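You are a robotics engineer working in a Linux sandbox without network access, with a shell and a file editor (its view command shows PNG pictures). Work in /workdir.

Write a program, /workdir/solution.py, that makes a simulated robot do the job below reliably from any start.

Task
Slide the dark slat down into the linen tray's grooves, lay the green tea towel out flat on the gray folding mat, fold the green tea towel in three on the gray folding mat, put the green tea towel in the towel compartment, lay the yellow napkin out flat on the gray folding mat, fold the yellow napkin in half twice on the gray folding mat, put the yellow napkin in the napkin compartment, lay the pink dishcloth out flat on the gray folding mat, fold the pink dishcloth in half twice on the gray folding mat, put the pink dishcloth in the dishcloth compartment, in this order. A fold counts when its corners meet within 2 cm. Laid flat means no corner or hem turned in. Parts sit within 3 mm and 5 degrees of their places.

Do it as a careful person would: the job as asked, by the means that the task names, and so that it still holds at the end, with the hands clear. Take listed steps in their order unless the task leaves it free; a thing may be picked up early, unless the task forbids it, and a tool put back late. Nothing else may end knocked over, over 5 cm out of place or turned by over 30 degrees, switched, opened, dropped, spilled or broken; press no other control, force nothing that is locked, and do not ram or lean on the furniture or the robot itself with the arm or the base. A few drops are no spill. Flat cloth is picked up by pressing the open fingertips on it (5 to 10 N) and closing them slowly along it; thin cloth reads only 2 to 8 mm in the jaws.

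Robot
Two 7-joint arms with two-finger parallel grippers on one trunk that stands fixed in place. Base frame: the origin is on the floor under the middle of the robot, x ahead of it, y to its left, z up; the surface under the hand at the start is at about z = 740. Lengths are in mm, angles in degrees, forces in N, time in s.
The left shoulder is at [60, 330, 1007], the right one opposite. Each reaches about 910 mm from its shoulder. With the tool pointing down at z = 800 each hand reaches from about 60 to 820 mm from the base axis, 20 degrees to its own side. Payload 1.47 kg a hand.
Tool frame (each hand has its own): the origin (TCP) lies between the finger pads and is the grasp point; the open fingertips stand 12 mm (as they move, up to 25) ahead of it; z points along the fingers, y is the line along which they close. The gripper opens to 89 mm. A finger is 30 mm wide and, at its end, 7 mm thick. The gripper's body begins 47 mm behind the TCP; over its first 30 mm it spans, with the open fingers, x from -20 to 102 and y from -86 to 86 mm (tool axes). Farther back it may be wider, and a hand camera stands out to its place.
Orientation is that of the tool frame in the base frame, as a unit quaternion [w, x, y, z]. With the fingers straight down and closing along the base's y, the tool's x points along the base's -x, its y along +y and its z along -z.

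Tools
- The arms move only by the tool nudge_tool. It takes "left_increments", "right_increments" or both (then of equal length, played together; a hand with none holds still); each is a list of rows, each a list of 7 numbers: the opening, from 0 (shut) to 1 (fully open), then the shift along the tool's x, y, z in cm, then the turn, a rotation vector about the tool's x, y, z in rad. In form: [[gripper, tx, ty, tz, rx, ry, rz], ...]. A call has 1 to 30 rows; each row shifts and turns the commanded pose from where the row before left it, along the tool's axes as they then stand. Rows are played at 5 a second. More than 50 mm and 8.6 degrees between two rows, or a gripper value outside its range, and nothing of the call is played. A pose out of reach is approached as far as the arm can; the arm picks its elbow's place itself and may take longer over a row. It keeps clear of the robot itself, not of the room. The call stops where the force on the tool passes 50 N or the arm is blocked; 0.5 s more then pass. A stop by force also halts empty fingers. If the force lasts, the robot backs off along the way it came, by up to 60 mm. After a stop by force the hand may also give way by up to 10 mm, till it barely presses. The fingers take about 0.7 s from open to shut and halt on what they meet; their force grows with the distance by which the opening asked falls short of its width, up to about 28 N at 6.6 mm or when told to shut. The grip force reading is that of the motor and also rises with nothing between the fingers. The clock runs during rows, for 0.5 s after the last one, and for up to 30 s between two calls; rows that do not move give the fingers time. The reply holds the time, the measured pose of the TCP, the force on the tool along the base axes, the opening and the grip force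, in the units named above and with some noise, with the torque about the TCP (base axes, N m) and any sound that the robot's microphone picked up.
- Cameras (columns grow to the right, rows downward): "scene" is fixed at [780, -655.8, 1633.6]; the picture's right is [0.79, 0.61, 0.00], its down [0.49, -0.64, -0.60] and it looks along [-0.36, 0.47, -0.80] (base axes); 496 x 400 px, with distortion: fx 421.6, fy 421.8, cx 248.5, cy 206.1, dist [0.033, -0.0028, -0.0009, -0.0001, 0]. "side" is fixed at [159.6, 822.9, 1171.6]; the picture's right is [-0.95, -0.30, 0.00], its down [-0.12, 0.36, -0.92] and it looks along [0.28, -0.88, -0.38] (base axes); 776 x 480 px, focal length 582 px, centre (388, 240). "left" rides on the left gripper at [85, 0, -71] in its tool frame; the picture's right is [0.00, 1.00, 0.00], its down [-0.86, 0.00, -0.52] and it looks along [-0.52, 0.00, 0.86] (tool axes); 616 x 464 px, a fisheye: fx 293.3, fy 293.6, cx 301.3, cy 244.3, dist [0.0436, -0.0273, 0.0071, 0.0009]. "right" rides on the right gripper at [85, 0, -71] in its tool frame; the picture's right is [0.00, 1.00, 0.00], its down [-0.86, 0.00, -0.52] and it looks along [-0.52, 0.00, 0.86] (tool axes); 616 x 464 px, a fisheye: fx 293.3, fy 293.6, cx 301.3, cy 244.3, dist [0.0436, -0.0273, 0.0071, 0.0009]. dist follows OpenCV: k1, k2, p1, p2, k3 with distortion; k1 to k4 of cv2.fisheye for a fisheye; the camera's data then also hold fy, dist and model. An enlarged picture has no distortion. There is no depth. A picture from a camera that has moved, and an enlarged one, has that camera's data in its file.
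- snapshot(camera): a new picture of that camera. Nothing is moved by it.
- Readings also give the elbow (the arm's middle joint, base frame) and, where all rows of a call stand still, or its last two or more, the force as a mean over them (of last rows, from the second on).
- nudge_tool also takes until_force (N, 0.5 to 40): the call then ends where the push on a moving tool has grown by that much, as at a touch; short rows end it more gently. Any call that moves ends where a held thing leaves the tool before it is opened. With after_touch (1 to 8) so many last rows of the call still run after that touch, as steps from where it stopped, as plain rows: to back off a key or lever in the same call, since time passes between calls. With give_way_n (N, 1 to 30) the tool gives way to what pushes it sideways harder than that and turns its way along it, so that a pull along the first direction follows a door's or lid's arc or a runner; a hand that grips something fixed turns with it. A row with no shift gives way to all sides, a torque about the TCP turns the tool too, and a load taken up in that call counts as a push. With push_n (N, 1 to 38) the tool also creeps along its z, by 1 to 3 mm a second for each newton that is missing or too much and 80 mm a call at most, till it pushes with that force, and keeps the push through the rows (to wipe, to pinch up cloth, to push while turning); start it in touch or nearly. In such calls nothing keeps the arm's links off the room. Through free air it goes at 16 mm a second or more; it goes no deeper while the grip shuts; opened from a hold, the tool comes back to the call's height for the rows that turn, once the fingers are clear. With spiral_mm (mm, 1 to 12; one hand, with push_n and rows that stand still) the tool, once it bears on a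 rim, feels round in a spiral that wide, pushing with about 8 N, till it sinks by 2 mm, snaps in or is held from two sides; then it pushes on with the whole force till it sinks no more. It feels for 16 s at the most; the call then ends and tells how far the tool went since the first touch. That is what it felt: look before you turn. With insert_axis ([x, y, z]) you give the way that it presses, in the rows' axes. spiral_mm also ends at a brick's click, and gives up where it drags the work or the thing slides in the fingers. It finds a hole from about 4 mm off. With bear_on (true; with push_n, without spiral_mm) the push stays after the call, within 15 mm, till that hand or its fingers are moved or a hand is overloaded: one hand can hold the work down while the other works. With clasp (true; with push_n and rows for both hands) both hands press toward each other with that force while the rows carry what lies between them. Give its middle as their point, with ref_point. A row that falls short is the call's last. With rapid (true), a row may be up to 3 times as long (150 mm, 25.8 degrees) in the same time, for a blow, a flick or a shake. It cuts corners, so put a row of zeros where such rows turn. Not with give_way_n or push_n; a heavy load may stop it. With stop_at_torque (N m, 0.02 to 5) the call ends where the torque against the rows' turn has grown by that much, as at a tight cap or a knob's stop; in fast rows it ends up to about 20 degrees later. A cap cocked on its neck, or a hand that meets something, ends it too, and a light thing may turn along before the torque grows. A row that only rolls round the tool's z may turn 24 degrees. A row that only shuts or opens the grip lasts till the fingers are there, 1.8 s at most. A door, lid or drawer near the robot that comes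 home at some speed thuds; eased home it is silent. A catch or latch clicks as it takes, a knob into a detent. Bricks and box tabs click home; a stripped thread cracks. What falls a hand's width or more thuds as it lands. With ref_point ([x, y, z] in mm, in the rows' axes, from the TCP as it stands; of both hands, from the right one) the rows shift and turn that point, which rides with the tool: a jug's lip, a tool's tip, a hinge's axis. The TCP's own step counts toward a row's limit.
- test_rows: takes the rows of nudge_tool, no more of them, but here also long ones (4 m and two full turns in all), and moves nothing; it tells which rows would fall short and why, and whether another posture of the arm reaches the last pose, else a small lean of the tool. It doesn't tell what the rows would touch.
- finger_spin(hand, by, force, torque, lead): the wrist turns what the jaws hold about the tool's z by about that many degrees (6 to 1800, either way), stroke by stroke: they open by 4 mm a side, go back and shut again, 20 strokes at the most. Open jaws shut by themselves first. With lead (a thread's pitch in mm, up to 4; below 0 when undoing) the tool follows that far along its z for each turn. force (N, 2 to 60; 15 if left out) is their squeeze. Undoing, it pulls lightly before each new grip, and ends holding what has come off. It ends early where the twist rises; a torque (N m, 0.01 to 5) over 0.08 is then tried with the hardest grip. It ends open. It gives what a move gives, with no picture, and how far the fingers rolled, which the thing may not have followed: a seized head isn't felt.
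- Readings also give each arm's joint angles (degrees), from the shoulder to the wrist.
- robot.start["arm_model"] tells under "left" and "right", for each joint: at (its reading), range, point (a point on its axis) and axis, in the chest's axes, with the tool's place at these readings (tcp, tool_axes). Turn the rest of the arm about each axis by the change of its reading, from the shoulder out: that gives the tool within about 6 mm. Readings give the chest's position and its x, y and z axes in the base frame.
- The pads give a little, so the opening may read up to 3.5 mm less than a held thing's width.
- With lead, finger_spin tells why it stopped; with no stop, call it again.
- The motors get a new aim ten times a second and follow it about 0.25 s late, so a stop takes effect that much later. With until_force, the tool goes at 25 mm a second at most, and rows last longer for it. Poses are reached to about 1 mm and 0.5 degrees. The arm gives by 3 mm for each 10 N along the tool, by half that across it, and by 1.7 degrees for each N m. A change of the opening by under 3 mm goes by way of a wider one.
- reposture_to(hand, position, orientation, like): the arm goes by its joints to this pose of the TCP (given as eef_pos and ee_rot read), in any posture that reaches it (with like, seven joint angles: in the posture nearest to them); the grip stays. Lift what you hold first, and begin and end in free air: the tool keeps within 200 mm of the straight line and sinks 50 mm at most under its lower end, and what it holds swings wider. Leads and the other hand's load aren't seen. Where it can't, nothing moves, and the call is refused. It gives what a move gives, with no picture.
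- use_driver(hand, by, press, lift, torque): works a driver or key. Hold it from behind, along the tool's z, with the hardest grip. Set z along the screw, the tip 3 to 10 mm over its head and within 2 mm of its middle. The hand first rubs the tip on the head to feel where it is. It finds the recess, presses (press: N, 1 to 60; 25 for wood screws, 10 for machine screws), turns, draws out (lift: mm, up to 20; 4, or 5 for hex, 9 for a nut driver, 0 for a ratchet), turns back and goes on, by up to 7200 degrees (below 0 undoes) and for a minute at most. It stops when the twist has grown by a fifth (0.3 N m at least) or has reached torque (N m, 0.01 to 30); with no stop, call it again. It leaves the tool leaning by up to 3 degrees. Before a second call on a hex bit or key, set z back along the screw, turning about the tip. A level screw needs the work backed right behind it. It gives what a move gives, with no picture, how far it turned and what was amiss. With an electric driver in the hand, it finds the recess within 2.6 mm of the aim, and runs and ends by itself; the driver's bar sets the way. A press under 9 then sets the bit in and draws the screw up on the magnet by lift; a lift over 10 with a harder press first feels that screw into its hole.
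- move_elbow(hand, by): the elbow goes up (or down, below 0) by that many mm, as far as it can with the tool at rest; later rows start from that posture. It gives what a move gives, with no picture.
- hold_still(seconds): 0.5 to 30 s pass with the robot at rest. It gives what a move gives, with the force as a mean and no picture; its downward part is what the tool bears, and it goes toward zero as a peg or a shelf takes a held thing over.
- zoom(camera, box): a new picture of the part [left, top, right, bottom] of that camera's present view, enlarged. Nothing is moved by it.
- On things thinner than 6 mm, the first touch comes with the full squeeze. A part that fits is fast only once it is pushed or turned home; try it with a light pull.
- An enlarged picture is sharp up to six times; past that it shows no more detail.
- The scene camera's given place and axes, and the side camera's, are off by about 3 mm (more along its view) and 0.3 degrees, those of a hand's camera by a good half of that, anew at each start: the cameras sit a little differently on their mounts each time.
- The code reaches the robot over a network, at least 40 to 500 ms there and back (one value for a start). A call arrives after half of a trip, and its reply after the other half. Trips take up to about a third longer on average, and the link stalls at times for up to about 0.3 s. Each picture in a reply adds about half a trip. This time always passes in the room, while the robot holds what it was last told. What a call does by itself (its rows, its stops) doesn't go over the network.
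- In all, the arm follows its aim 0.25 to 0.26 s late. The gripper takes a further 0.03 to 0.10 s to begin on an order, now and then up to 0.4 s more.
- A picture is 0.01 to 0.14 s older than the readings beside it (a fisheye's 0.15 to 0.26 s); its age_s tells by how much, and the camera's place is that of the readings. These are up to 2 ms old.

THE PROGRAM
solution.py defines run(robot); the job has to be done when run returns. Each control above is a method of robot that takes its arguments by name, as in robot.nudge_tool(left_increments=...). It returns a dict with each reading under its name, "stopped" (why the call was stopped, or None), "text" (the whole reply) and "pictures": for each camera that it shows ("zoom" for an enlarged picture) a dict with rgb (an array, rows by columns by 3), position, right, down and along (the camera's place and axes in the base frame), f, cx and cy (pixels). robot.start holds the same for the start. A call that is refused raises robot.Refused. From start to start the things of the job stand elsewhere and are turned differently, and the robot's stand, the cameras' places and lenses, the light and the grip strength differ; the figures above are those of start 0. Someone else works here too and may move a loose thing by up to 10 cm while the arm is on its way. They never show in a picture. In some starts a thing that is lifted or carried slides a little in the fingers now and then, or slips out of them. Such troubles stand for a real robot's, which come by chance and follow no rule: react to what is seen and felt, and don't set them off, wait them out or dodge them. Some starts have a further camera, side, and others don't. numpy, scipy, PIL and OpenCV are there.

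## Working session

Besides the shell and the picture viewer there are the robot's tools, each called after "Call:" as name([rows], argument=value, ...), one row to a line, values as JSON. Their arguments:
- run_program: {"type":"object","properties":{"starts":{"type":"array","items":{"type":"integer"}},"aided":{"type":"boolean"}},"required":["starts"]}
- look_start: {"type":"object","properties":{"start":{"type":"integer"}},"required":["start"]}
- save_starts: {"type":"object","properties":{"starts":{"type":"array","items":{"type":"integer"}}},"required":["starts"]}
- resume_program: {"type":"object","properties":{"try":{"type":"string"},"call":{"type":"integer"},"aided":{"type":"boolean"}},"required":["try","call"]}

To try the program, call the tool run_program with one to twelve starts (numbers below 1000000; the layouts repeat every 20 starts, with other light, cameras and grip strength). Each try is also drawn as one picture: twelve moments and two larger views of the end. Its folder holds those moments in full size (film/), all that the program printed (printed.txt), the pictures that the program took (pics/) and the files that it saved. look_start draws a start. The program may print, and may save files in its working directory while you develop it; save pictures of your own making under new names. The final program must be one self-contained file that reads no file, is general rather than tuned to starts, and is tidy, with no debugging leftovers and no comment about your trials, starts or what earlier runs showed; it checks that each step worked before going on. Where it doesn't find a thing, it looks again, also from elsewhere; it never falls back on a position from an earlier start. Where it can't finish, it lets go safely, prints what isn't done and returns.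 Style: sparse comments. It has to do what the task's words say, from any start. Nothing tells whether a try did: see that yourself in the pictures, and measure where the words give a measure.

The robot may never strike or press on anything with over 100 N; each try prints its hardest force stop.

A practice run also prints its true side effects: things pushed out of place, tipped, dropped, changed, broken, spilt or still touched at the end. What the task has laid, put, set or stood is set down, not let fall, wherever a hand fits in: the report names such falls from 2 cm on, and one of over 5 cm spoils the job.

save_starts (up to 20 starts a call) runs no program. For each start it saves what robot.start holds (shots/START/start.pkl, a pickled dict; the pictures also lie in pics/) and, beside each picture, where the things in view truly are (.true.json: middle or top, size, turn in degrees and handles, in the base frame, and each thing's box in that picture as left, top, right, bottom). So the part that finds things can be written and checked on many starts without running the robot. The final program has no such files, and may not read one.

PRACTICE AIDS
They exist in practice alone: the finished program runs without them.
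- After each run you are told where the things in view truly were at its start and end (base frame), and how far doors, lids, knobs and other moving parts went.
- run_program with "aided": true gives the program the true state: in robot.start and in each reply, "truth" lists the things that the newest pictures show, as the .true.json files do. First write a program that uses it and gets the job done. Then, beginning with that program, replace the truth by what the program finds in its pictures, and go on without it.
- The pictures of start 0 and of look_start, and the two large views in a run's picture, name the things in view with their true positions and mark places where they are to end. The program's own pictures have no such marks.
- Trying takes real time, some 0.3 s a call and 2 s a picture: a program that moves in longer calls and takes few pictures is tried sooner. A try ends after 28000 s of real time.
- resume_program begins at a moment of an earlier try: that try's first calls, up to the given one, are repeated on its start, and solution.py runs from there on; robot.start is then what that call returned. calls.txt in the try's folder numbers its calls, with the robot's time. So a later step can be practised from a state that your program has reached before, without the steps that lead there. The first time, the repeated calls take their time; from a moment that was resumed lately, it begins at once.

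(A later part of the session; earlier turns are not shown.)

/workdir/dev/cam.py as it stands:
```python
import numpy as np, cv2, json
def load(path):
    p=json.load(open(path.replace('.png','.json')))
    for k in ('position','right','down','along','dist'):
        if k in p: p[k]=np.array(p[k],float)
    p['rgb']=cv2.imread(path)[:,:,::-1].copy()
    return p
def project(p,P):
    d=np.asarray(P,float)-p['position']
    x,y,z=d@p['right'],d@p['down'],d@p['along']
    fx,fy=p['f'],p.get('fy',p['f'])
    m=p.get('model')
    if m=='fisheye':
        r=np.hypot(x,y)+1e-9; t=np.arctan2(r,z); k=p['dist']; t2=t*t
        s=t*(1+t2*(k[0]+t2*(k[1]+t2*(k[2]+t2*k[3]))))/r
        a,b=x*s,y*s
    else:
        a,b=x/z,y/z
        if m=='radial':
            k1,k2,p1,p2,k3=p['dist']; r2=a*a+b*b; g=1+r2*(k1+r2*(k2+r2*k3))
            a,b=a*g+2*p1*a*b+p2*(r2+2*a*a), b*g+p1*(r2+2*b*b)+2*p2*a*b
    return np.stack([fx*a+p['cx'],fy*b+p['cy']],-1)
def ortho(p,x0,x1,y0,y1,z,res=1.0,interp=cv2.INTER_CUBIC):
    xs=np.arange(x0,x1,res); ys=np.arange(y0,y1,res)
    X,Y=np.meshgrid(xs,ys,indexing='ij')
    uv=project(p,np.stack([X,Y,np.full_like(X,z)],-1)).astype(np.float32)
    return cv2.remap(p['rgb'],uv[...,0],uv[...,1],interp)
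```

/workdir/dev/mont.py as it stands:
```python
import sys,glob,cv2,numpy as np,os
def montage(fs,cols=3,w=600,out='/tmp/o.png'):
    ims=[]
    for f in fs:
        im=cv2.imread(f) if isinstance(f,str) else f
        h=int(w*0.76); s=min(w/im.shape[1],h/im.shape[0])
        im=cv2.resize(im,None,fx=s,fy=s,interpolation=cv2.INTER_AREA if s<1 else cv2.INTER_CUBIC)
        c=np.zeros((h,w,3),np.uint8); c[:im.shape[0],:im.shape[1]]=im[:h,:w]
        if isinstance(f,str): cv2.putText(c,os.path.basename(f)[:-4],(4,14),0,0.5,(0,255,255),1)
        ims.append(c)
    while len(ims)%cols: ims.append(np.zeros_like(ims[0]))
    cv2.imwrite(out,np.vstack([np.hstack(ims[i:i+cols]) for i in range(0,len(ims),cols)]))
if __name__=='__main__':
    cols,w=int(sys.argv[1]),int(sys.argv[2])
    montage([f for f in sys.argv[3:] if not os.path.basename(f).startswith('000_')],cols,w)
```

View /tmp/o.png

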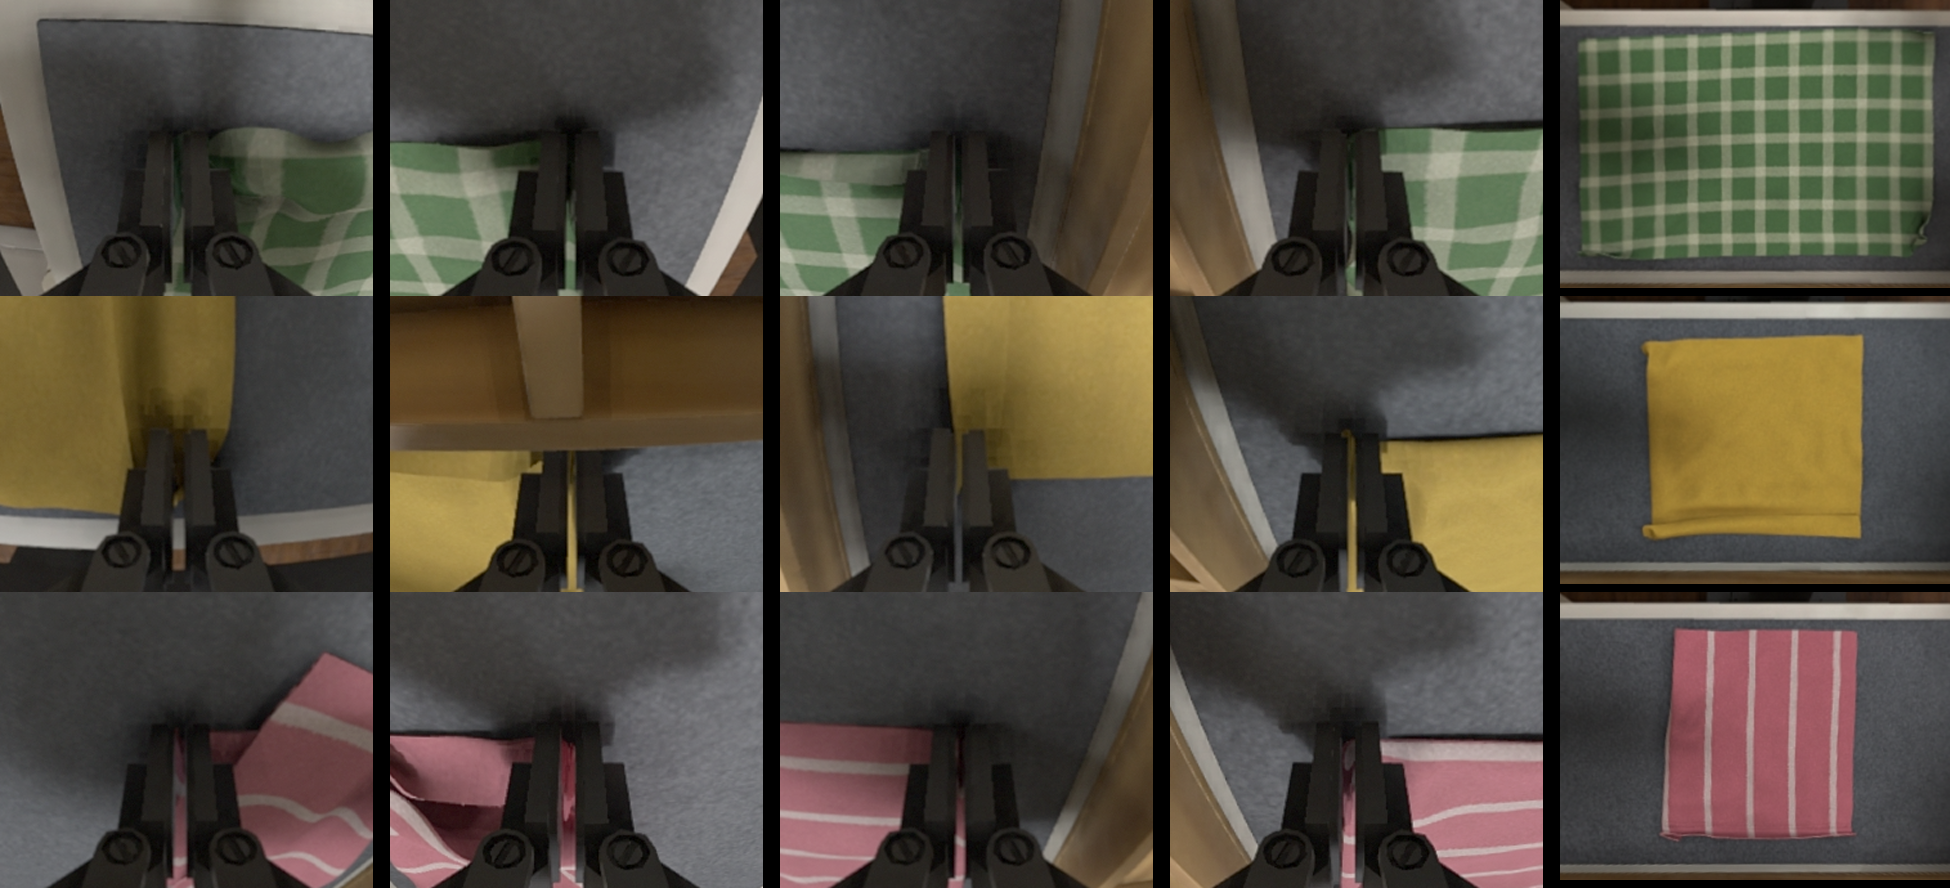

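```bash
cd /workdir; ls; ls dev; cat dev/p1_rig.py
```

```text
dev
pics
runs
shots
solution.py
start0
base.py
cam.py
e1.py
e2.py
e3.py
e4.py
lib.py
mont.py
p1_rig.py
p2_see.py
tops.py
import math
from typing import NamedTuple

import cv2
import numpy as np
from scipy import ndimage, optimize
from scipy.spatial.transform import Rotation

HANDS = ("left", "right")
SIDE = {"left": 1, "right": -1}
OTHER = {"left": "right", "right": "left"}
SHOULDER = {"left": np.array([60.0, 330.0, 1007.0]), "right": np.array([60.0, -330.0, 1007.0])}
FULL_OPEN = 89.0
TIP = 24.3  # shut fingertips ahead of the TCP
TABLE_Z = 740.0
MAT_Z = 743.0


def unit(v):
    v = np.asarray(v, float)
    return v / (np.linalg.norm(v) + 1e-12)


def heading(degrees):
    return np.array([math.cos(math.radians(degrees)), math.sin(math.radians(degrees))])


def bearing(v):
    return math.degrees(math.atan2(v[1], v[0]))


def perp(v):
    return np.array([-v[1], v[0]])


def dist(a, b):
    return float(np.linalg.norm(np.subtract(a, b)))


def wrap(degrees, period=360.0):
    return (degrees + period / 2) % period - period / 2


def tip_lead(width):
    """How much farther the fingertips stand out at this opening than when shut."""
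    return math.sqrt(55.0 ** 2 - (width / 2 - 9.0) ** 2) - 54.26


class Pose(NamedTuple):
    """Place of the shut fingertips, turn about the vertical, lean of the fingers, opening."""
    x: float
    y: float
    z: float
    yaw: float
    lx: float = 0.0
    ly: float = 0.0
    w: float = 0.0

    @property
    def xy(self):
        return np.array([self.x, self.y])

    @property
    def lean(self):
        return np.array([self.lx, self.ly])

    def but(self, xy=None, lean=None, up=0.0, **fields):
        if xy is not None:
            fields.update(x=xy[0], y=xy[1])
        if lean is not None:
            fields.update(lx=lean[0], ly=lean[1])
        fields["z"] = fields.get("z", self.z) + up
        return self._replace(**fields)

    def frame(self):
        lean = Rotation.from_rotvec([self.ly, -self.lx, 0.0], degrees=True)
        axes = (lean * Rotation.from_euler("z", self.yaw, degrees=True)).as_matrix() * [-1, 1, -1]
        return np.array(self[:3]) - TIP * axes[:, 2], axes


def pose_of(tcp, axes, width, near_yaw):
    z = axes[:, 2]
    lean = unit(z[:2]) * math.degrees(math.acos(np.clip(-z[2], -1, 1)))
    upright = Rotation.from_rotvec([-lean[1], lean[0], 0.0], degrees=True).as_matrix() @ axes
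    yaw = near_yaw + wrap(bearing(-upright[:, 0]) - near_yaw)
    return Pose(*(tcp + TIP * z), yaw, *lean, width)


def stretch_of(hand, pose):
    """Distance from the shoulder to the wrist at this pose."""
    tcp, axes = pose.frame()
    z = axes[:, 2]
    flange = tcp - 247.0 * z - SHOULDER[hand]
    along = flange @ z
    return math.hypot(along, np.linalg.norm(flange - along * z) - 76.0)


def wrist_turn(hand, xy, yaw):
    """Roughly the last joint's angle with the fingers pointing down."""
    return yaw - SIDE[hand] * 180.0 - bearing(np.subtract(xy, SHOULDER[hand][:2]))


class Setback(Exception):
    """A step went wrong in a way that a new look and a new try may mend."""


class Rig:
    """Moves the hands through waypoints and keeps their commanded poses."""

    def __init__(self, robot):
        self.robot = robot
        self.last = robot.start
        self.aim = {h: Pose(0, 0, 0, 0, w=self.width(h)) for h in HANDS}
        for h in HANDS:
            self.aim[h] = self.measured(h)

    def width(self, hand):
        return self.last[hand + "_width"]

    def force(self, hand):
        return np.array(self.last.get(hand + "_mean force", self.last[hand + "_force"]), float)

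    def measured(self, hand):
        w, x, y, z = self.last[hand + "_ee_rot"]
        return pose_of(np.array(self.last[hand + "_eef_pos"], float),
                       Rotation.from_quat([x, y, z, w]).as_matrix(), self.aim[hand].w, self.aim[hand].yaw)

    def plan(self, paths, step, turn, least):
        """Cuts the waypoints into poses, one a row, in step for both hands."""
        chain = {h: [self.aim[h]] for h in paths}
        for i in range(max(map(len, paths.values()))):
            ends = {h: (np.array(chain[h][-1], float), np.array(p[min(i, len(p) - 1)], float))
                    for h, p in paths.items()}
            pace = step[i] if isinstance(step, (list, tuple)) else step
            count = least
            for a, b in ends.values():
                swing = abs(b[3] - a[3]) + dist(a[4:6], b[4:6])
                shift = dist(a[:3], b[:3]) + TIP * math.radians(dist(a[4:6], b[4:6]))
                count = max(count, math.ceil(shift / pace), math.ceil(swing / turn))
            for h, (a, b) in ends.items():
                chain[h] += [Pose(*(a + (b - a) * k / count)) for k in range(1, count + 1)]
        return chain

    @staticmethod
    def rows(chain):
        frames = [p.frame() for p in chain]
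        return [[float(np.clip(p.w / FULL_OPEN, 0, 1)), *(r0.T @ (p1 - p0) / 10).tolist(),
                 *Rotation.from_matrix(r0.T @ r1).as_rotvec().tolist()]
                for p, (p0, r0), (p1, r1) in zip(chain[1:], frames, frames[1:])]

    def move(self, paths, step=45.0, turn=8.0, least=1, rest=0, **options):
        """Plays waypoints (a pose or a list for each hand); gives the reason if it ended early."""
        paths = {h: [p] if isinstance(p, Pose) else list(p) for h, p in paths.items()}
        chain = self.plan(paths, step, turn, least)
        chain = {h: c + c[-1:] * rest for h, c in chain.items()}
        total = len(next(iter(chain.values()))) - 1
        for first in range(0, total, 30):
            part = {h: c[first:first + 31] for h, c in chain.items()}
            self.last = self.robot.nudge_tool(
                **{h + "_increments": self.rows(c) for h, c in part.items()}, **options)
            why = self.last["stopped"]
            for h, c in part.items():
                self.aim[h] = c[-1]
                now = self.measured(h)
                if not why and (dist(now[:3], c[-1][:3]) > 12 or abs(now.yaw - c[-1].yaw) > 8):
                    why = f"the {h} hand fell short"
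            self.trace(part, why)  # DEV
            if why or "push_n" in options:
                for h, c in part.items():
                    self.aim[h] = self.measured(h)
                    if why:
                        near = min(c, key=lambda p: dist(p[:3], self.aim[h][:3]) + abs(wrap(p.yaw - self.aim[h].yaw)))
                        self.aim[h] = near
                        self.aim[h] = self.measured(h)
            if why:
                return why
        return None

    def go(self, paths, **how):
        why = self.move(paths, **how)
        if why:
            raise Setback(why)

    def travel(self, paths, rest=0):
        """A quick move of empty hands through free air."""
        self.go(paths, step=70.0, turn=20.0, rest=rest, rapid=True)

    def snapshot(self, camera):
        return self.robot.snapshot(camera=camera)["pictures"][camera]

    def trace(self, part, why):  # DEV
        r = self.last  # DEV
        out = []  # DEV
        for h, c in part.items():  # DEV
            m = self.measured(h)  # DEV
            out.append("%s %s err %s F %s w %.1f q %s" % (h[0], np.round(c[-1]).astype(int).tolist(), np.round(np.subtract(m[:4], c[-1][:4]), 1).tolist(), self.force(h).round(1).tolist(), self.width(h), np.round(r[h + "_joint angles"]).astype(int).tolist()))  # DEV
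        log("  %.1f n%d" % (r["time_s"], len(c) - 1), " | ".join(out), (why or "") and "STOP " + why + " // " + r["text"].split("\n")[-1])  # DEV


def log(*a):  # DEV
    LOG.write(" ".join(str(x) for x in a) + "\n"); LOG.flush()  # DEV
LOG = open("log.txt", "w")  # DEV
```

```bash
cd /workdir; cat dev/p2_see.py; cat dev/e4.py; cat dev/lib.py
```

```text
def project(picture, points):
    d = np.asarray(points, float) - picture["position"]
    x, y, z = d @ picture["right"], d @ picture["down"], d @ picture["along"]
    if picture.get("model") == "fisheye":
        r = np.hypot(x, y) + 1e-9
        t = np.arctan2(r, z)
        scale = t * (1 + sum(k * t ** (2 * i + 2) for i, k in enumerate(picture["dist"]))) / r
        scale = np.where(t < 1.3, scale, 1e3)
    else:
        scale = 1 / np.maximum(z, 1e-3)
        if picture.get("model") == "radial":
            r2 = (x * x + y * y) * scale ** 2
            scale = scale * (1 + picture["dist"][0] * r2 + picture["dist"][1] * r2 ** 2)
    return np.stack([picture["f"] * x * scale + picture["cx"],
                     picture.get("fy", picture["f"]) * y * scale + picture["cy"]], -1)


def clear_part(picture, width):
    """The pixels of a hand camera that neither the gripper nor the lens's rim hides."""
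    rows, cols = picture["rgb"].shape[:2]
    v, u = np.mgrid[:rows, :cols]
    u, v = np.abs(u - picture["cx"]), v - picture["cy"]
    gap = 1.25 * width
    finger = (v > 22 + 0.2 * width) & (u > gap - 12 - 0.3 * np.clip(v - 40, 0, 60)) & (u < gap + 45 + 0.9 * (v - 22))
    return (~finger & (v < 150) & (np.hypot(u, v) < 318)).astype(np.uint8)


class Plan:
    """A picture laid out on a level plane, rows along x and columns along y."""

    def __init__(self, picture, clear, white, box, z, res=1.0):
        self.origin, self.res, self.z = np.array([box[0], box[2]], float), res, z
        self.eye = np.array(picture["position"], float)
        rows, cols = (math.ceil((box[i + 1] - box[i]) / res / 4) for i in (0, 2))
        coarse = np.moveaxis(np.mgrid[:rows, :cols], 0, -1) * 4 + 1.5
        points = np.dstack([self.place(coarse), np.full((rows, cols), z)])
        uv = cv2.resize(project(picture, points).astype(np.float32), (cols * 4, rows * 4))
        self.rgb = cv2.remap(picture["rgb"], uv, None, cv2.INTER_CUBIC).astype(np.float32) / white
        self.seen = cv2.remap(clear, uv, None, cv2.INTER_NEAREST) > 0
        level = np.log(cv2.GaussianBlur(self.rgb, (0, 0), 0.8) + 4)
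        self.red, self.blue = level[..., 0] - level[..., 1], level[..., 2] - level[..., 1]
        self.light = np.exp(level[..., 1]) - 4

    def place(self, cells):
        return self.origin + np.asarray(cells, float) * self.res

    def cell(self, points):
        return (np.asarray(points, float) - self.origin) / self.res

    def sample(self, layer, points):
        cells = np.moveaxis(self.cell(points), -1, 0)
        return ndimage.map_coordinates(np.asarray(layer, np.float32), cells, order=1)

    def grid(self):
        return self.place(np.moveaxis(np.mgrid[:self.seen.shape[0], :self.seen.shape[1]], 0, -1))

    def colour(self, name):
        """Pixels surely of that colour, and pixels that may be."""
        r, b = self.red, self.blue
        if name == "green":
            sure, maybe = (r < -0.15) & (b < -0.15), r - 0.0 + 0.45 * b < -0.085
            maybe &= r < 0.035
        elif name == "yellow":
            sure, maybe = (b < -0.75) & (r < -0.36 * b), (b < -0.38) & (r < -0.42 * b)
        else:
            sure, maybe = (r > 0.25) & (b > -0.15), (r + 0.5 * b > 0.09) & (b > -0.2)
        return sure & self.seen & (self.light > 12), maybe & self.seen

    def cloth_mask(self, name):
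        sure, maybe = self.colour(name)
        disc = lambda mm: cv2.getStructuringElement(cv2.MORPH_ELLIPSE, (int(mm / self.res) | 1,) * 2)
        sure = cv2.morphologyEx(sure.astype(np.uint8), cv2.MORPH_OPEN, disc(3))
        mask = ((maybe & (cv2.dilate(sure, disc(33)) > 0)) | (sure > 0)).astype(np.uint8)
        mask = cv2.morphologyEx(cv2.morphologyEx(mask, cv2.MORPH_CLOSE, disc(5)), cv2.MORPH_OPEN, disc(3))
        labels, count = ndimage.label(mask)
        if not count:
            return mask > 0
        weight = ndimage.sum(sure, labels, range(1, count + 1))
        return ndimage.binary_fill_holes(labels == 1 + np.argmax(weight)) & (weight.max() * self.res ** 2 > 300)


class Tip(NamedTuple):
    """A point of a cloth's outline, with the directions and straight lengths of its two edges."""
    at: np.ndarray
    angle: float
    inward: np.ndarray
    edges: tuple
    runs: tuple
    index: int


class Shape:
    """A cloth's outline as seen from above, a point every millimetre."""

    def __init__(self, plan, mask):
        self.plan, self.mask = plan, mask
        self.area = mask.sum() * plan.res ** 2
        self.centre = plan.place(ndimage.center_of_mass(mask))
        self.whole = bool(plan.seen[ndimage.binary_dilation(mask, iterations=3)].all()
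                          and not (mask[[0, -1]].any() or mask[:, [0, -1]].any()))
        line = max(cv2.findContours(mask.astype(np.uint8), cv2.RETR_EXTERNAL, cv2.CHAIN_APPROX_NONE)[0], key=len)
        line = ndimage.gaussian_filter1d(plan.place(line[:, 0, ::-1]), 1.5, axis=0, mode="wrap")
        if cv2.contourArea(line.astype(np.float32), True) < 0:
            line = line[::-1]
        line = np.vstack([line, line[:1]])
        along = np.r_[0, np.cumsum(np.linalg.norm(np.diff(line, axis=0), axis=1))]
        self.line = np.stack([np.interp(np.arange(int(along[-1])), along, line[:, i]) for i in (0, 1)], 1)
        self.tips = self.find_tips()

    def span(self, first, last):
        way = 1 if last >= first else -1
        return self.line[np.arange(first, last + way, way) % len(self.line)]

    def run(self, index, way):
        """How far the outline goes on nearly straight."""
        for length in range(20, len(self.line) // 2, 5):
            part = self.span(index + 3 * way, index + length * way)
            if np.abs((part - part[0]) @ perp(unit(part[-1] - part[0]))).max() > 2.5 + 0.035 * length:
                break
        return length - 5

    def find_tips(self):
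        ahead, back = np.roll(self.line, -16, 0) - self.line, np.roll(self.line, 16, 0) - self.line
        cross = ahead[:, 0] * back[:, 1] - ahead[:, 1] * back[:, 0]
        angle = np.degrees(np.arctan2(cross, (ahead * back).sum(1))) % 360
        tips = []
        for i in np.flatnonzero((angle == ndimage.minimum_filter1d(angle, 31, mode="wrap")) & (angle < 150)):
            runs = self.run(i, 1), self.run(i, -1)
            lines = []
            for way, length in zip((1, -1), runs):
                part = self.span(i + 4 * way, i + min(length, 45) * way)
                axis = np.linalg.svd(part - part.mean(0))[2][0]
                lines.append((part.mean(0), axis * np.sign(axis @ (part[-1] - part[0]))))
            (p, a), (q, b) = lines
            at = p + a * ((q - p) @ perp(b)) / (a @ perp(b) + 1e-9)
            at = self.line[i] + unit(at - self.line[i]) * min(dist(at, self.line[i]), 4.0)
            tips.append(Tip(at, (bearing(b) - bearing(a)) % 360, heading(bearing(a) + (bearing(b) - bearing(a)) % 360 / 2), (a, b), runs, int(i)))
        return tips


def white_of(picture):
    """The camera's colour cast, from the gray things in view."""
    rgb = cv2.blur(picture["rgb"], (5, 5))[:260:3, 100:-100:3].reshape(-1, 3).astype(float) + 4
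    tint = np.log(rgb[:, [0, 2]] / rgb[:, [1]])
    centre = np.array([0.0, 0.03])
    for radius in (0.09, 0.05, 0.04):
        near = (np.linalg.norm(tint - centre, axis=1) < radius) & (rgb[:, 1] > 40) & (rgb[:, 1] < 125)
        if near.sum() > 200:
            centre = np.median(tint[near], axis=0)
    return np.exp([centre[0], 0.0, centre[1]]).astype(np.float32)

SIZE={'green':(420,260),'yellow':(240,240),'pink':(220,220)}
MATC=np.array([401.,-70.])
class Job:
    def __init__(s,robot):
        s.robot=robot; s.rig=Rig(robot)
        s.white={h:white_of(robot.start['pictures'][h]) for h in HANDS}
        s.n=0
    def plan(s,h,box,z,res=1.):
        p=s.rig.snapshot(h)
        return Plan(p,clear_part(p,s.rig.aim[h].w),s.white[h],box,z,res)
    def park(s,h): return Pose(400,SIDE[h]*300-40,980,SIDE[h]*230,w=s.rig.aim[h].w)
    def over(s,h,xy,z=1040): return Pose(xy[0]-70,xy[1],z,SIDE[h]*180,12,0,89)
    def look(s,name,h='right',xy=MATC,tag=''):
        s.rig.travel({h:s.over(h,xy),OTHER[h]:s.park(OTHER[h])},rest=2)
        pl=s.plan(h,(200,660,xy[1]-340,xy[1]+340),745)
        sh=Shape(pl,pl.cloth_mask(name))
        im=np.clip(pl.rgb,0,255).astype(np.uint8)[:,:,::-1].copy()
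        s.im=im; s.pl=pl
        log('LOOK',name,'area',sh.area,sh.whole,[(t.at.round().tolist(),round(t.angle),t.runs) for t in sh.tips])
        return sh
    def save(s,pts,txt=''):
        for i,q in enumerate(pts): cv2.circle(s.im,tuple(int(v) for v in s.pl.cell(q)[::-1]),7,(0,0,255),2)
        cv2.putText(s.im,txt,(5,30),0,1,(255,0,0),2)
        cv2.imwrite('top%02d.png'%s.n,s.im); s.n+=1
    def floor(s,xy):
        return MAT_Z if (abs(xy[0]-MATC[0])<145+10 and abs(xy[1]-MATC[1])<250+10) else TABLE_Z
    def pinch(s,grips,shift):
        rig=s.rig
        low={h:g.but(z=s.floor(g.xy)+tip_lead(g.w)+15*math.sin(math.radians(np.linalg.norm(g.lean)))) for h,g in grips.items()}
        rig.travel({h:g.but(up=110) for h,g in low.items()})
        rig.go({h:[g.but(up=15),g.but(up=0.5)] for h,g in low.items()},step=[45,8],rest=2)
        for k in range(3):
            f={h:rig.force(h)[2] for h in low}
            if min(f.values())>2: break
            rig.go({h:rig.aim[h].but(up=-2 if f[h]<=2 else 0) for h in low},rest=2)
        f={h:rig.force(h)[2] for h in low}
        a={h:rig.aim[h].but(up=0.3*(f[h]-6)) for h in low}
        rig.go({h:[p.but(xy=p.xy+shift[h]*k/3,w=p.w*(1-k/3),up=tip_lead(p.w*(1-k/3))-tip_lead(p.w)) for k in (1,2,3)] for h,p in a.items()},rest=2)
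    def reach(s,h,p):
        d=unit(p.xy-SHOULDER[h][:2])
        for k in range(30):
            if stretch_of(h,p)<625: break
            p=p.but(lean=p.lean+2*d)
        return p
    def first(s,name,h,xy,pick):
        rig=s.rig
        sh=s.look(name,h,xy)
        tips=sorted([t for t in sh.tips if t.at[0]<520 or t.at[1]>290],key=lambda t:abs(t.angle-85))
        if name=='green': tips=[t for t in tips if t.at[0]<410]
        t=tips[pick%len(tips)]
        at=t.at+t.inward*18
        s.save([at])
        yaw=SIDE[h]*200+wrap(bearing(t.inward)-SIDE[h]*200,180)
        s.pinch({h:Pose(*at,0,yaw,w=36)},{h:np.zeros(2)})
        hang=math.hypot(*SIZE[name]); p=rig.aim[h]; sg=SIDE[h]
        rig.go({h:[p.but(up=hang*.5),p.but(xy=(400,-70+sg*230),z=743+hang+10,yaw=sg*220)]})
        p=rig.aim[h]; end=-70-sg*min(hang/2,225)
        rig.go({h:[p.but(xy=(400,end+sg*50),z=743+50),p.but(xy=(400,end),z=743+8)],OTHER[h]:s.park(OTHER[h]).but(y=-sg*520,z=1000)})
        p=rig.aim[h]
        rig.go({h:[p.but(w=45,y=p.y-sg*5),p.but(w=45,y=p.y-sg*10,up=5),p.but(w=45,up=100)]})
    def choose(s,sh,name):
        L,W=SIZE[name]; best=None
        def corner(t): return math.exp(-((t.angle-90)/25)**2)*min(1,t.runs[0]/60)*min(1,t.runs[1]/60)
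        for a in sh.tips:
            for b in sh.tips:
                d=dist(a.at,b.at)
                if d<165 or max(a.at[0],b.at[0])>540 or min(a.at[0],b.at[0])<240: continue
                n=(b.index-a.index)%len(sh.line); part=sh.span(a.index,a.index+n)
                dev=np.abs((part-a.at)@perp(unit(b.at-a.at))).max()
                sc=corner(a)+corner(b)
                side=dev<15 and min(abs(n/L-1),abs(n/W-1))<.1
                if side: sc+=corner(a)*corner(b)*2+0.2*(n>330)
                if L==W and d>1.2*L: sc-=1
                if best is None or sc>best[0]: best=(sc,a,b,side,d)
        return best
    def two(s,name):
        rig=s.rig; L,W=SIZE[name]
        sh=s.look(name)
        sc,a,b,side,d=s.choose(sh,name)
        if a.at[1]<b.at[1]: a,b=b,a
        if abs(a.at[1]-b.at[1])<0.25*d and (a.at[0]>b.at[0])!=((a.at[1]+b.at[1])/2>-30): a,b=b,a
        tip={'left':a,'right':b}
        at={h:t.at+t.inward*21 for h,t in tip.items()}
        s.save(at.values(),'%.2f %s %d'%(sc,side,d))
        e=unit(at['left']-at['right']); phi=90+wrap(bearing(e)-90); sep=dist(*at.values())
        tilt=12. if sep<260 else 0.
        yaw={}
        for h in HANDS:
            out=phi+180 if h=='left' else phi-360
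            yaw[h]=out if abs(wrist_turn(h,at[h],out))<160 else out-SIDE[h]*180
        n=perp(e)
        s.pinch({h:s.reach(h,Pose(*at[h],760,yaw[h],*(-SIDE[h]*e*tilt),36)) for h in HANDS},{h:n*(n@tip[h].inward)*20 for h in HANDS})
        for h in HANDS: rig.snapshot(h)
        def pair(c,z,ph,sp,lean=(0,0)):
            u=heading(ph)
            return {h:s.reach(h,Pose(*(np.array(c)+SIDE[h]*u*sp/2),743+z,yaw[h]+ph-phi,*(np.array(lean)-SIDE[h]*u*tilt),0)) for h in HANDS}
        def path(*ps): return {h:[p[h] for p in ps] for h in HANDS}
        c=(rig.aim['left'].xy+rig.aim['right'].xy)/2; sep=dist(rig.aim['left'].xy,rig.aim['right'].xy)
        hang=380 if name=='green' else 280
        rig.go(path(pair(c,90,phi,sep),pair((380,-40),hang,90,sep-5)),rest=1)
        why=rig.move(pair((380,-40),hang,90,math.hypot(L,W)+20),step=6,until_force=3)
        sep=dist(rig.measured('left').xy,rig.measured('right').xy)
        log('STRETCH',sep,why,rig.width('left'),rig.width('right'))
        rig.snapshot('scene')
        sep-=4
        if name=='green' and sep<300:
            ph,sg=(180,1) if abs(wrist_turn('left',(285,-270),yaw['left']+180-phi))<165 else (0,-1)
            if ph==0 and abs(wrist_turn('right',(285,130),yaw['right']-phi))>165: log('NO WAY')
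            rig.go(path(pair((401,-70+sg*100),L+10,ph,sep),pair((401,-70+sg*245),L,ph,sep)))
            rig.go(path(pair((401,-70-sg*(L/2-60)),40,ph,sep),pair((401,-70-sg*(L/2-15)),6,ph,sep)))
            f=np.array([0,-sg])
        else:
            xe=401+W/2-15
            rig.go(path(pair((205,-30),W+20,90,sep,(-25,0)),pair((205,-30),W-50,90,sep,(-25,0)),pair((xe-40,-70),35,90,sep),pair((xe,-70),6,90,sep)),step=[45,45,35,20])
            f=np.array([1.,0])
        for h in HANDS: rig.snapshot(h)
        rig.go({h:[p.but(w=15,xy=p.xy+f*3),p.but(w=36,xy=p.xy+f*8,up=2),p.but(w=36,xy=p.xy+f*14,up=8),p.but(w=36,xy=p.xy+f*14,up=100)] for h,p in rig.aim.items()})
def probe(j):
    rig=j.rig
    rig.travel({'left':Pose(400,150,900,270),'right':Pose(400,-290,900,-270)})
    for ph,c,yl,yr in [(90,(400,-70),270,-270),(90,(400,-70),180,-180),(90,(400,-70),270,-90),(0,(400,0),180,-180),(0,(400,140),180,-180),(180,(400,-270),180,-180),(180,(400,-270),180,-90)]:
        for tilt in (0,12,24):
            u=heading(ph); rows={}
            seps=[300,240,210,190,170,150,130,110,90,70]
            for h in HANDS:
                y=yl if h=='left' else yr
                ch=[rig.aim[h],rig.aim[h].but(yaw=y)]+[Pose(*(np.array(c)+SIDE[h]*u*sp/2),750,y,*(-SIDE[h]*u*tilt),0) for sp in seps]
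                rows[h+'_increments']=rig.rows(ch)
            try:
                r=j.robot.test_rows(**rows); log('TEST',ph,c,yl,yr,tilt,r['text'],list(r.keys()))
            except j.robot.Refused as e: log('refused',e)
def run(robot):
    j=Job(robot)
    x=[t for t in robot.start['truth'] if t['name']=='dark slat'][0]['centre'][:2]
    idx=[[469,-489],[500,-452],[499,-445],[469,-459],[481,-468],[477,-496],[486,-482],[476,-466],[491,-445],[457,-454],[485,-435],[491,-431]].index(x)
    name,h,xy=[('green','right',(380,-400)),('yellow','left',(400,300)),('pink','left',(520,340))][idx%3]
    if idx==2: probe(j)
    j.first(name,h,xy,idx//3)
    for k in range(3):
        try: j.two(name)
        except Setback as e:
            log('SETBACK',e); print(e)
            j.rig.move({h:[p.but(w=40),p.but(w=40,z=max(p.z,900))] for h,p in j.rig.aim.items()})
    j.look(name); j.save([])
import os,sys,json,glob,pickle
sys.path.insert(0,'/workdir/dev')
os.chdir('/tmp')
src=''.join(open(f).read() for f in sorted(glob.glob('/workdir/dev/p[0-9]_*.py')))
exec(compile(src,'all','exec'))
os.chdir('/workdir')
from cam import load, ortho
from mont import montage
np.set_printoptions(precision=2,suppress=True,linewidth=200)
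def draw(shape,crop=None,scale=1.0):
    p=shape.plan; im=np.clip(p.rgb,0,255).astype(np.uint8)[:,:,::-1].copy()
    im=(255*(im/255)**.8).astype(np.uint8)
    im[~p.seen]//=2
    P=lambda q:tuple(int(round(v)) for v in p.cell(q)[::-1])
    for q in shape.line[::3]: im[P(q)[1]%im.shape[0],P(q)[0]%im.shape[1]]=(255,0,255)
    for t in shape.tips:
        cv2.circle(im,P(t.at),3,(0,0,255),1); cv2.putText(im,'%d'%t.angle,P(t.at-t.inward*14),0,0.4,(255,255,0),1)
    return im
```

```bash
cd /workdir; cat dev/tops.py; ls runs/005_start1 runs/005_start1/pics | head -80; python3 dev/tops.py 005 300 1 4 7 10
```

```text
import sys,glob,cv2,numpy as np
# usage: tops.py run width starts...
run,w=sys.argv[1],int(sys.argv[2]); rows=[]
for s in sys.argv[3:]:
    fs=sorted(glob.glob(f'/workdir/runs/{run}_start{s}/top*.png'))
    ims=[cv2.imread(f) for f in fs]; ims=[cv2.resize(i[10:400],(w,int(w*390/680)),interpolation=cv2.INTER_AREA) for i in ims]
    if ims: cv2.putText(ims[0],s,(5,ims[0].shape[0]-8),0,0.7,(0,0,255),2); rows.append(np.hstack(ims))
W=max(r.shape[1] for r in rows)
cv2.imwrite('/tmp/o.png',np.vstack([np.pad(r,((0,2),(0,W-r.shape[1]),(0,0))) for r in rows]))
runs/005_start1:
calls.txt
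film
film.png
log.txt
pics
printed.txt
solution.py
top00.png
top01.png
top02.png
top03.png
top04.png

runs/005_start1/pics:
000_left.json
000_left.png
000_right.json
000_right.png
000_scene.json
000_scene.png
000_side.json
000_side.png
002_left.json
002_left.png
014_right.json
014_right.png
021_left.json
021_left.png
022_right.json
022_right.png
026_scene.json
026_scene.png
029_left.json
029_left.png
030_right.json
030_right.png
034_right.json
034_right.png
040_left.json
040_left.png
041_right.json
041_right.png
045_scene.json
045_scene.png
048_left.json
048_left.png
049_right.json
049_right.png
053_right.json
053_right.png
059_left.json
059_left.png
060_right.json
060_right.png
064_scene.json
064_scene.png
066_left.json
066_left.png
067_right.json
067_right.png
071_right.json
071_right.png
```

View /tmp/o.png

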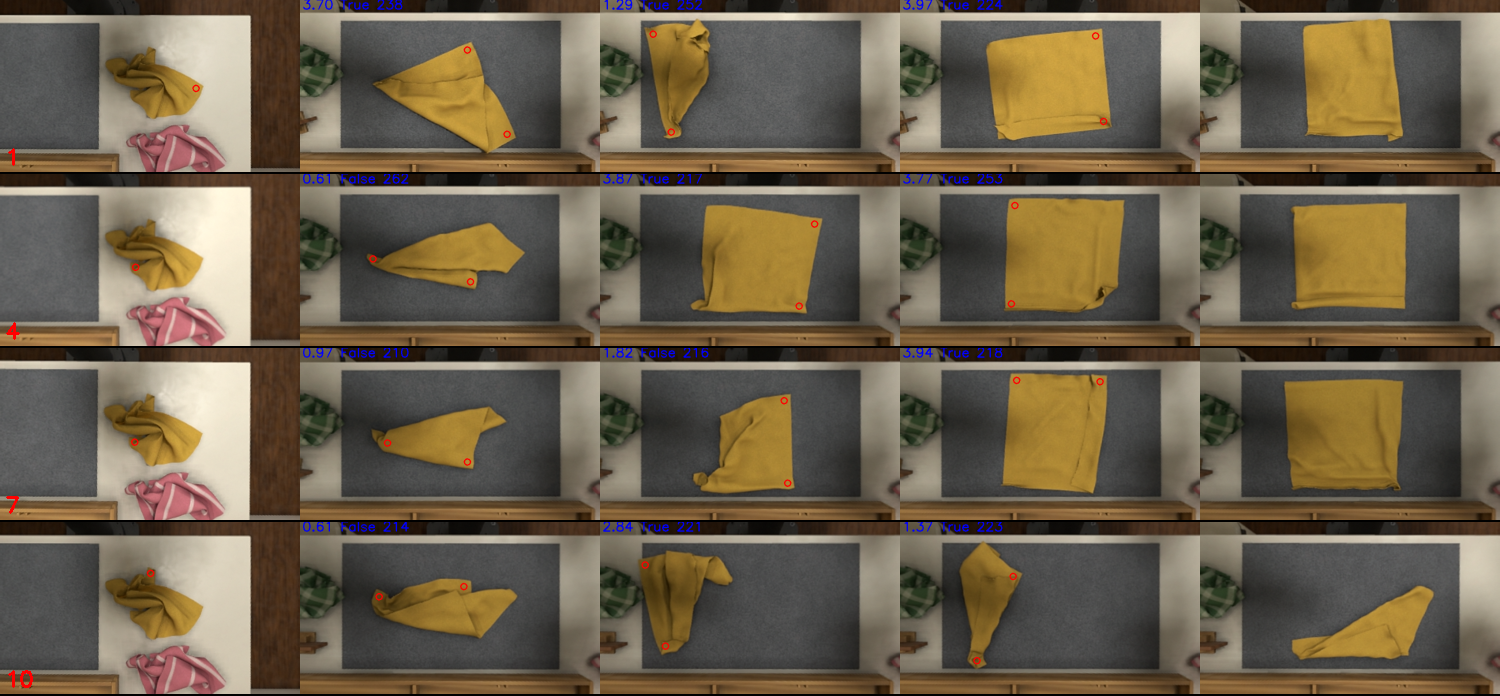

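```bash
cd /workdir; python3 dev/mont.py 3 520 runs/005_start4/pics/0{4,5,6}*_{left,right,scene}.png 2>/dev/null; ls runs/005_start4/pics/*.png | tail -18; cut -c1-330 runs/005_start4/log.txt | tail -14
```

```text
runs/005_start4/pics/020_left.png
runs/005_start4/pics/021_right.png
runs/005_start4/pics/025_scene.png
runs/005_start4/pics/027_left.png
runs/005_start4/pics/028_right.png
runs/005_start4/pics/032_right.png
runs/005_start4/pics/039_left.png
runs/005_start4/pics/040_right.png
runs/005_start4/pics/044_scene.png
runs/005_start4/pics/046_left.png
runs/005_start4/pics/047_right.png
runs/005_start4/pics/051_right.png
runs/005_start4/pics/056_left.png
runs/005_start4/pics/057_right.png
runs/005_start4/pics/061_scene.png
runs/005_start4/pics/063_left.png
runs/005_start4/pics/064_right.png
runs/005_start4/pics/068_right.png
  69.5 n20 l [506, 26, 749, 270, 0, -12, 0] err [0.9, 0.8, 0.2, 0.2] F [-1.9, -1.2, 2.8] w 2.0 q [18, 27, 14, 119, 8, 29, 113] | r [506, -166, 749, -90, 0, 12, 0] err [-1.0, -1.5, -0.6, 0.2] F [0.6, 1.8, 0.0] w 2.1 q [34, 20, -18, 129, 34, 33, -101] 
  71.9 n6 l [520, 26, 849, 270, 0, -12, 36] err [-1.5, 2.7, -1.3, 0.2] F [0.1, -0.1, -0.9] w 35.7 q [17, 17, 14, 114, 9, 44, 114] | r [520, -166, 849, -90, 0, 12, 36] err [-1.6, -1.5, -2.1, 0.0] F [-0.3, -0.3, -0.2] w 35.5 q [36, 9, -21, 125, 21, 46, -90] 
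  74.2 n8 r [331, -70, 1040, -180, 12, 0, 89] err [-1.1, 1.3, -0.3, 0.1] F [-0.8, -0.2, 0.3] w 88.5 q [38, -28, 10, 129, -5, 70, 48] | l [400, 260, 980, 230, 0, 0, 36] err [-2.5, -0.2, -0.4, 0.1] F [-0.4, 0.9, 0.1] w 35.7 q [8, -26, 3, 136, 1, 70, 60] 
LOOK yellow area 63952.0 True [([266.0, -163.0], 97, (260, 270)), ([519.0, -172.0], 88, (210, 260)), ([509.0, 44.0], 136, (30, 80)), ([464.0, 83.0], 135, (205, 45)), ([269.0, 97.0], 86, (265, 210))]
  77.5 n7 l [281, -149, 856, 178, 12, 0, 36] err [3.5, 2.9, -0.8, 0.1] F [0.6, 0.6, -1.1] w 35.7 q [33, 17, 38, 116, -29, 50, 86] | r [504, -157, 856, -182, -12, 0, 36] err [-1.1, 0.0, -2.5, 0.2] F [0.1, 0.5, 0.3] w 36.4 q [26, 16, -7, 110, 7, 66, 17] 
  79.6 n7 l [281, -149, 747, 178, 12, 0, 36] err [0.4, 2.5, 0.4, 0.1] F [-0.8, 0.7, 3.4] w 35.7 q [40, 29, 30, 118, -43, 39, 98] | r [504, -157, 747, -182, -12, 0, 36] err [-0.6, 0.1, 0.4, 0.1] F [-0.3, -0.5, 4.7] w 36.4 q [25, 27, -6, 114, 9, 51, 15] 
  81.3 n5 l [282, -135, 746, 178, 12, 0, 0] err [2.1, -0.7, 1.9, 0.1] F [0.8, -1.8, 4.2] w 3.2 q [39, 28, 30, 121, -43, 37, 98] | r [505, -144, 746, -182, -12, 0, 0] err [-1.6, -1.0, 1.0, -0.0] F [-0.6, -1.5, 5.0] w 1.8 q [26, 27, -5, 113, 9, 51, 17] 
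  86.8 n17 l [380, 69, 1023, 90, 0, -12, 0] err [-1.1, 0.5, 0.1, 0.1] F [-0.6, -0.7, 0.4] w 1.4 q [22, -20, 10, 125, 14, 68, -63] | r [380, -149, 1023, -270, 0, 12, 0] err [0.7, 0.6, -1.0, 0.2] F [0.6, 0.4, 0.6] w 1.8 q [26, -26, -3, 130, 10, 71, 110] 
  88.2 n12 l [380, 140, 1023, 90, 0, -12, 0] err [-1.4, -64.2, 0.0, -0.1] F [-0.6, -1.6, 0.4] w 1.4 q [22, -20, 10, 126, 14, 68, -64] | r [380, -220, 1023, -270, 0, 12, 0] err [-1.0, 64.2, -0.9, 0.2] F [-0.2, 2.3, 0.6] w 1.8 q [26, -27, -4, 131, 10, 72, 109] STOP stopped in row 3 (left hand): the force on the tool changed by as 
STRETCH 231.02215319222242 stopped in row 3 (left hand): the force on the tool changed by as much as was asked; the commanded pose now lies on the row's line, as far along as the tool got 1.4 1.8
  93.2 n20 l [506, 44, 749, 90, 0, -12, 0] err [-0.2, 0.8, 2.7, -0.2] F [-4.2, -0.4, 9.1] w 1.4 q [22, 25, 8, 121, 15, 30, -74] | r [506, -184, 749, -270, 0, 12, 0] err [-0.2, -2.2, 1.5, -0.4] F [-0.7, 1.1, 0.4] w 1.8 q [19, 18, -5, 131, 26, 30, 82] 
  95.6 n6 l [520, 44, 849, 90, 0, -12, 36] err [1.2, 0.5, -1.0, 0.2] F [-0.3, 0.4, 1.2] w 35.5 q [21, 16, 7, 115, 12, 44, -70] | r [520, -184, 849, -270, 0, 12, 36] err [-1.1, -1.7, 0.8, -0.4] F [0.1, 0.1, -0.7] w 35.9 q [23, 7, -10, 126, 18, 46, 90] 
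  98.3 n10 r [331, -70, 1040, -180, 12, 0, 89] err [-0.5, -2.8, -0.4, -0.1] F [-1.2, 0.2, 0.3] w 88.9 q [41, -28, 7, 130, -6, 70, 49] | l [400, 260, 980, 230, 0, 0, 36] err [1.1, 1.9, -0.5, 0.1] F [-0.5, 0.4, 0.1] w 35.5 q [7, -25, 3, 135, 1, 70, 60] 
LOOK yellow area 59027.0 True [([284.0, -204.0], 79, (30, 270)), ([509.0, -207.0], 46, (30, 20)), ([515.0, 54.0], 87, (245, 265)), ([276.0, 57.0], 89, (265, 245))]
```

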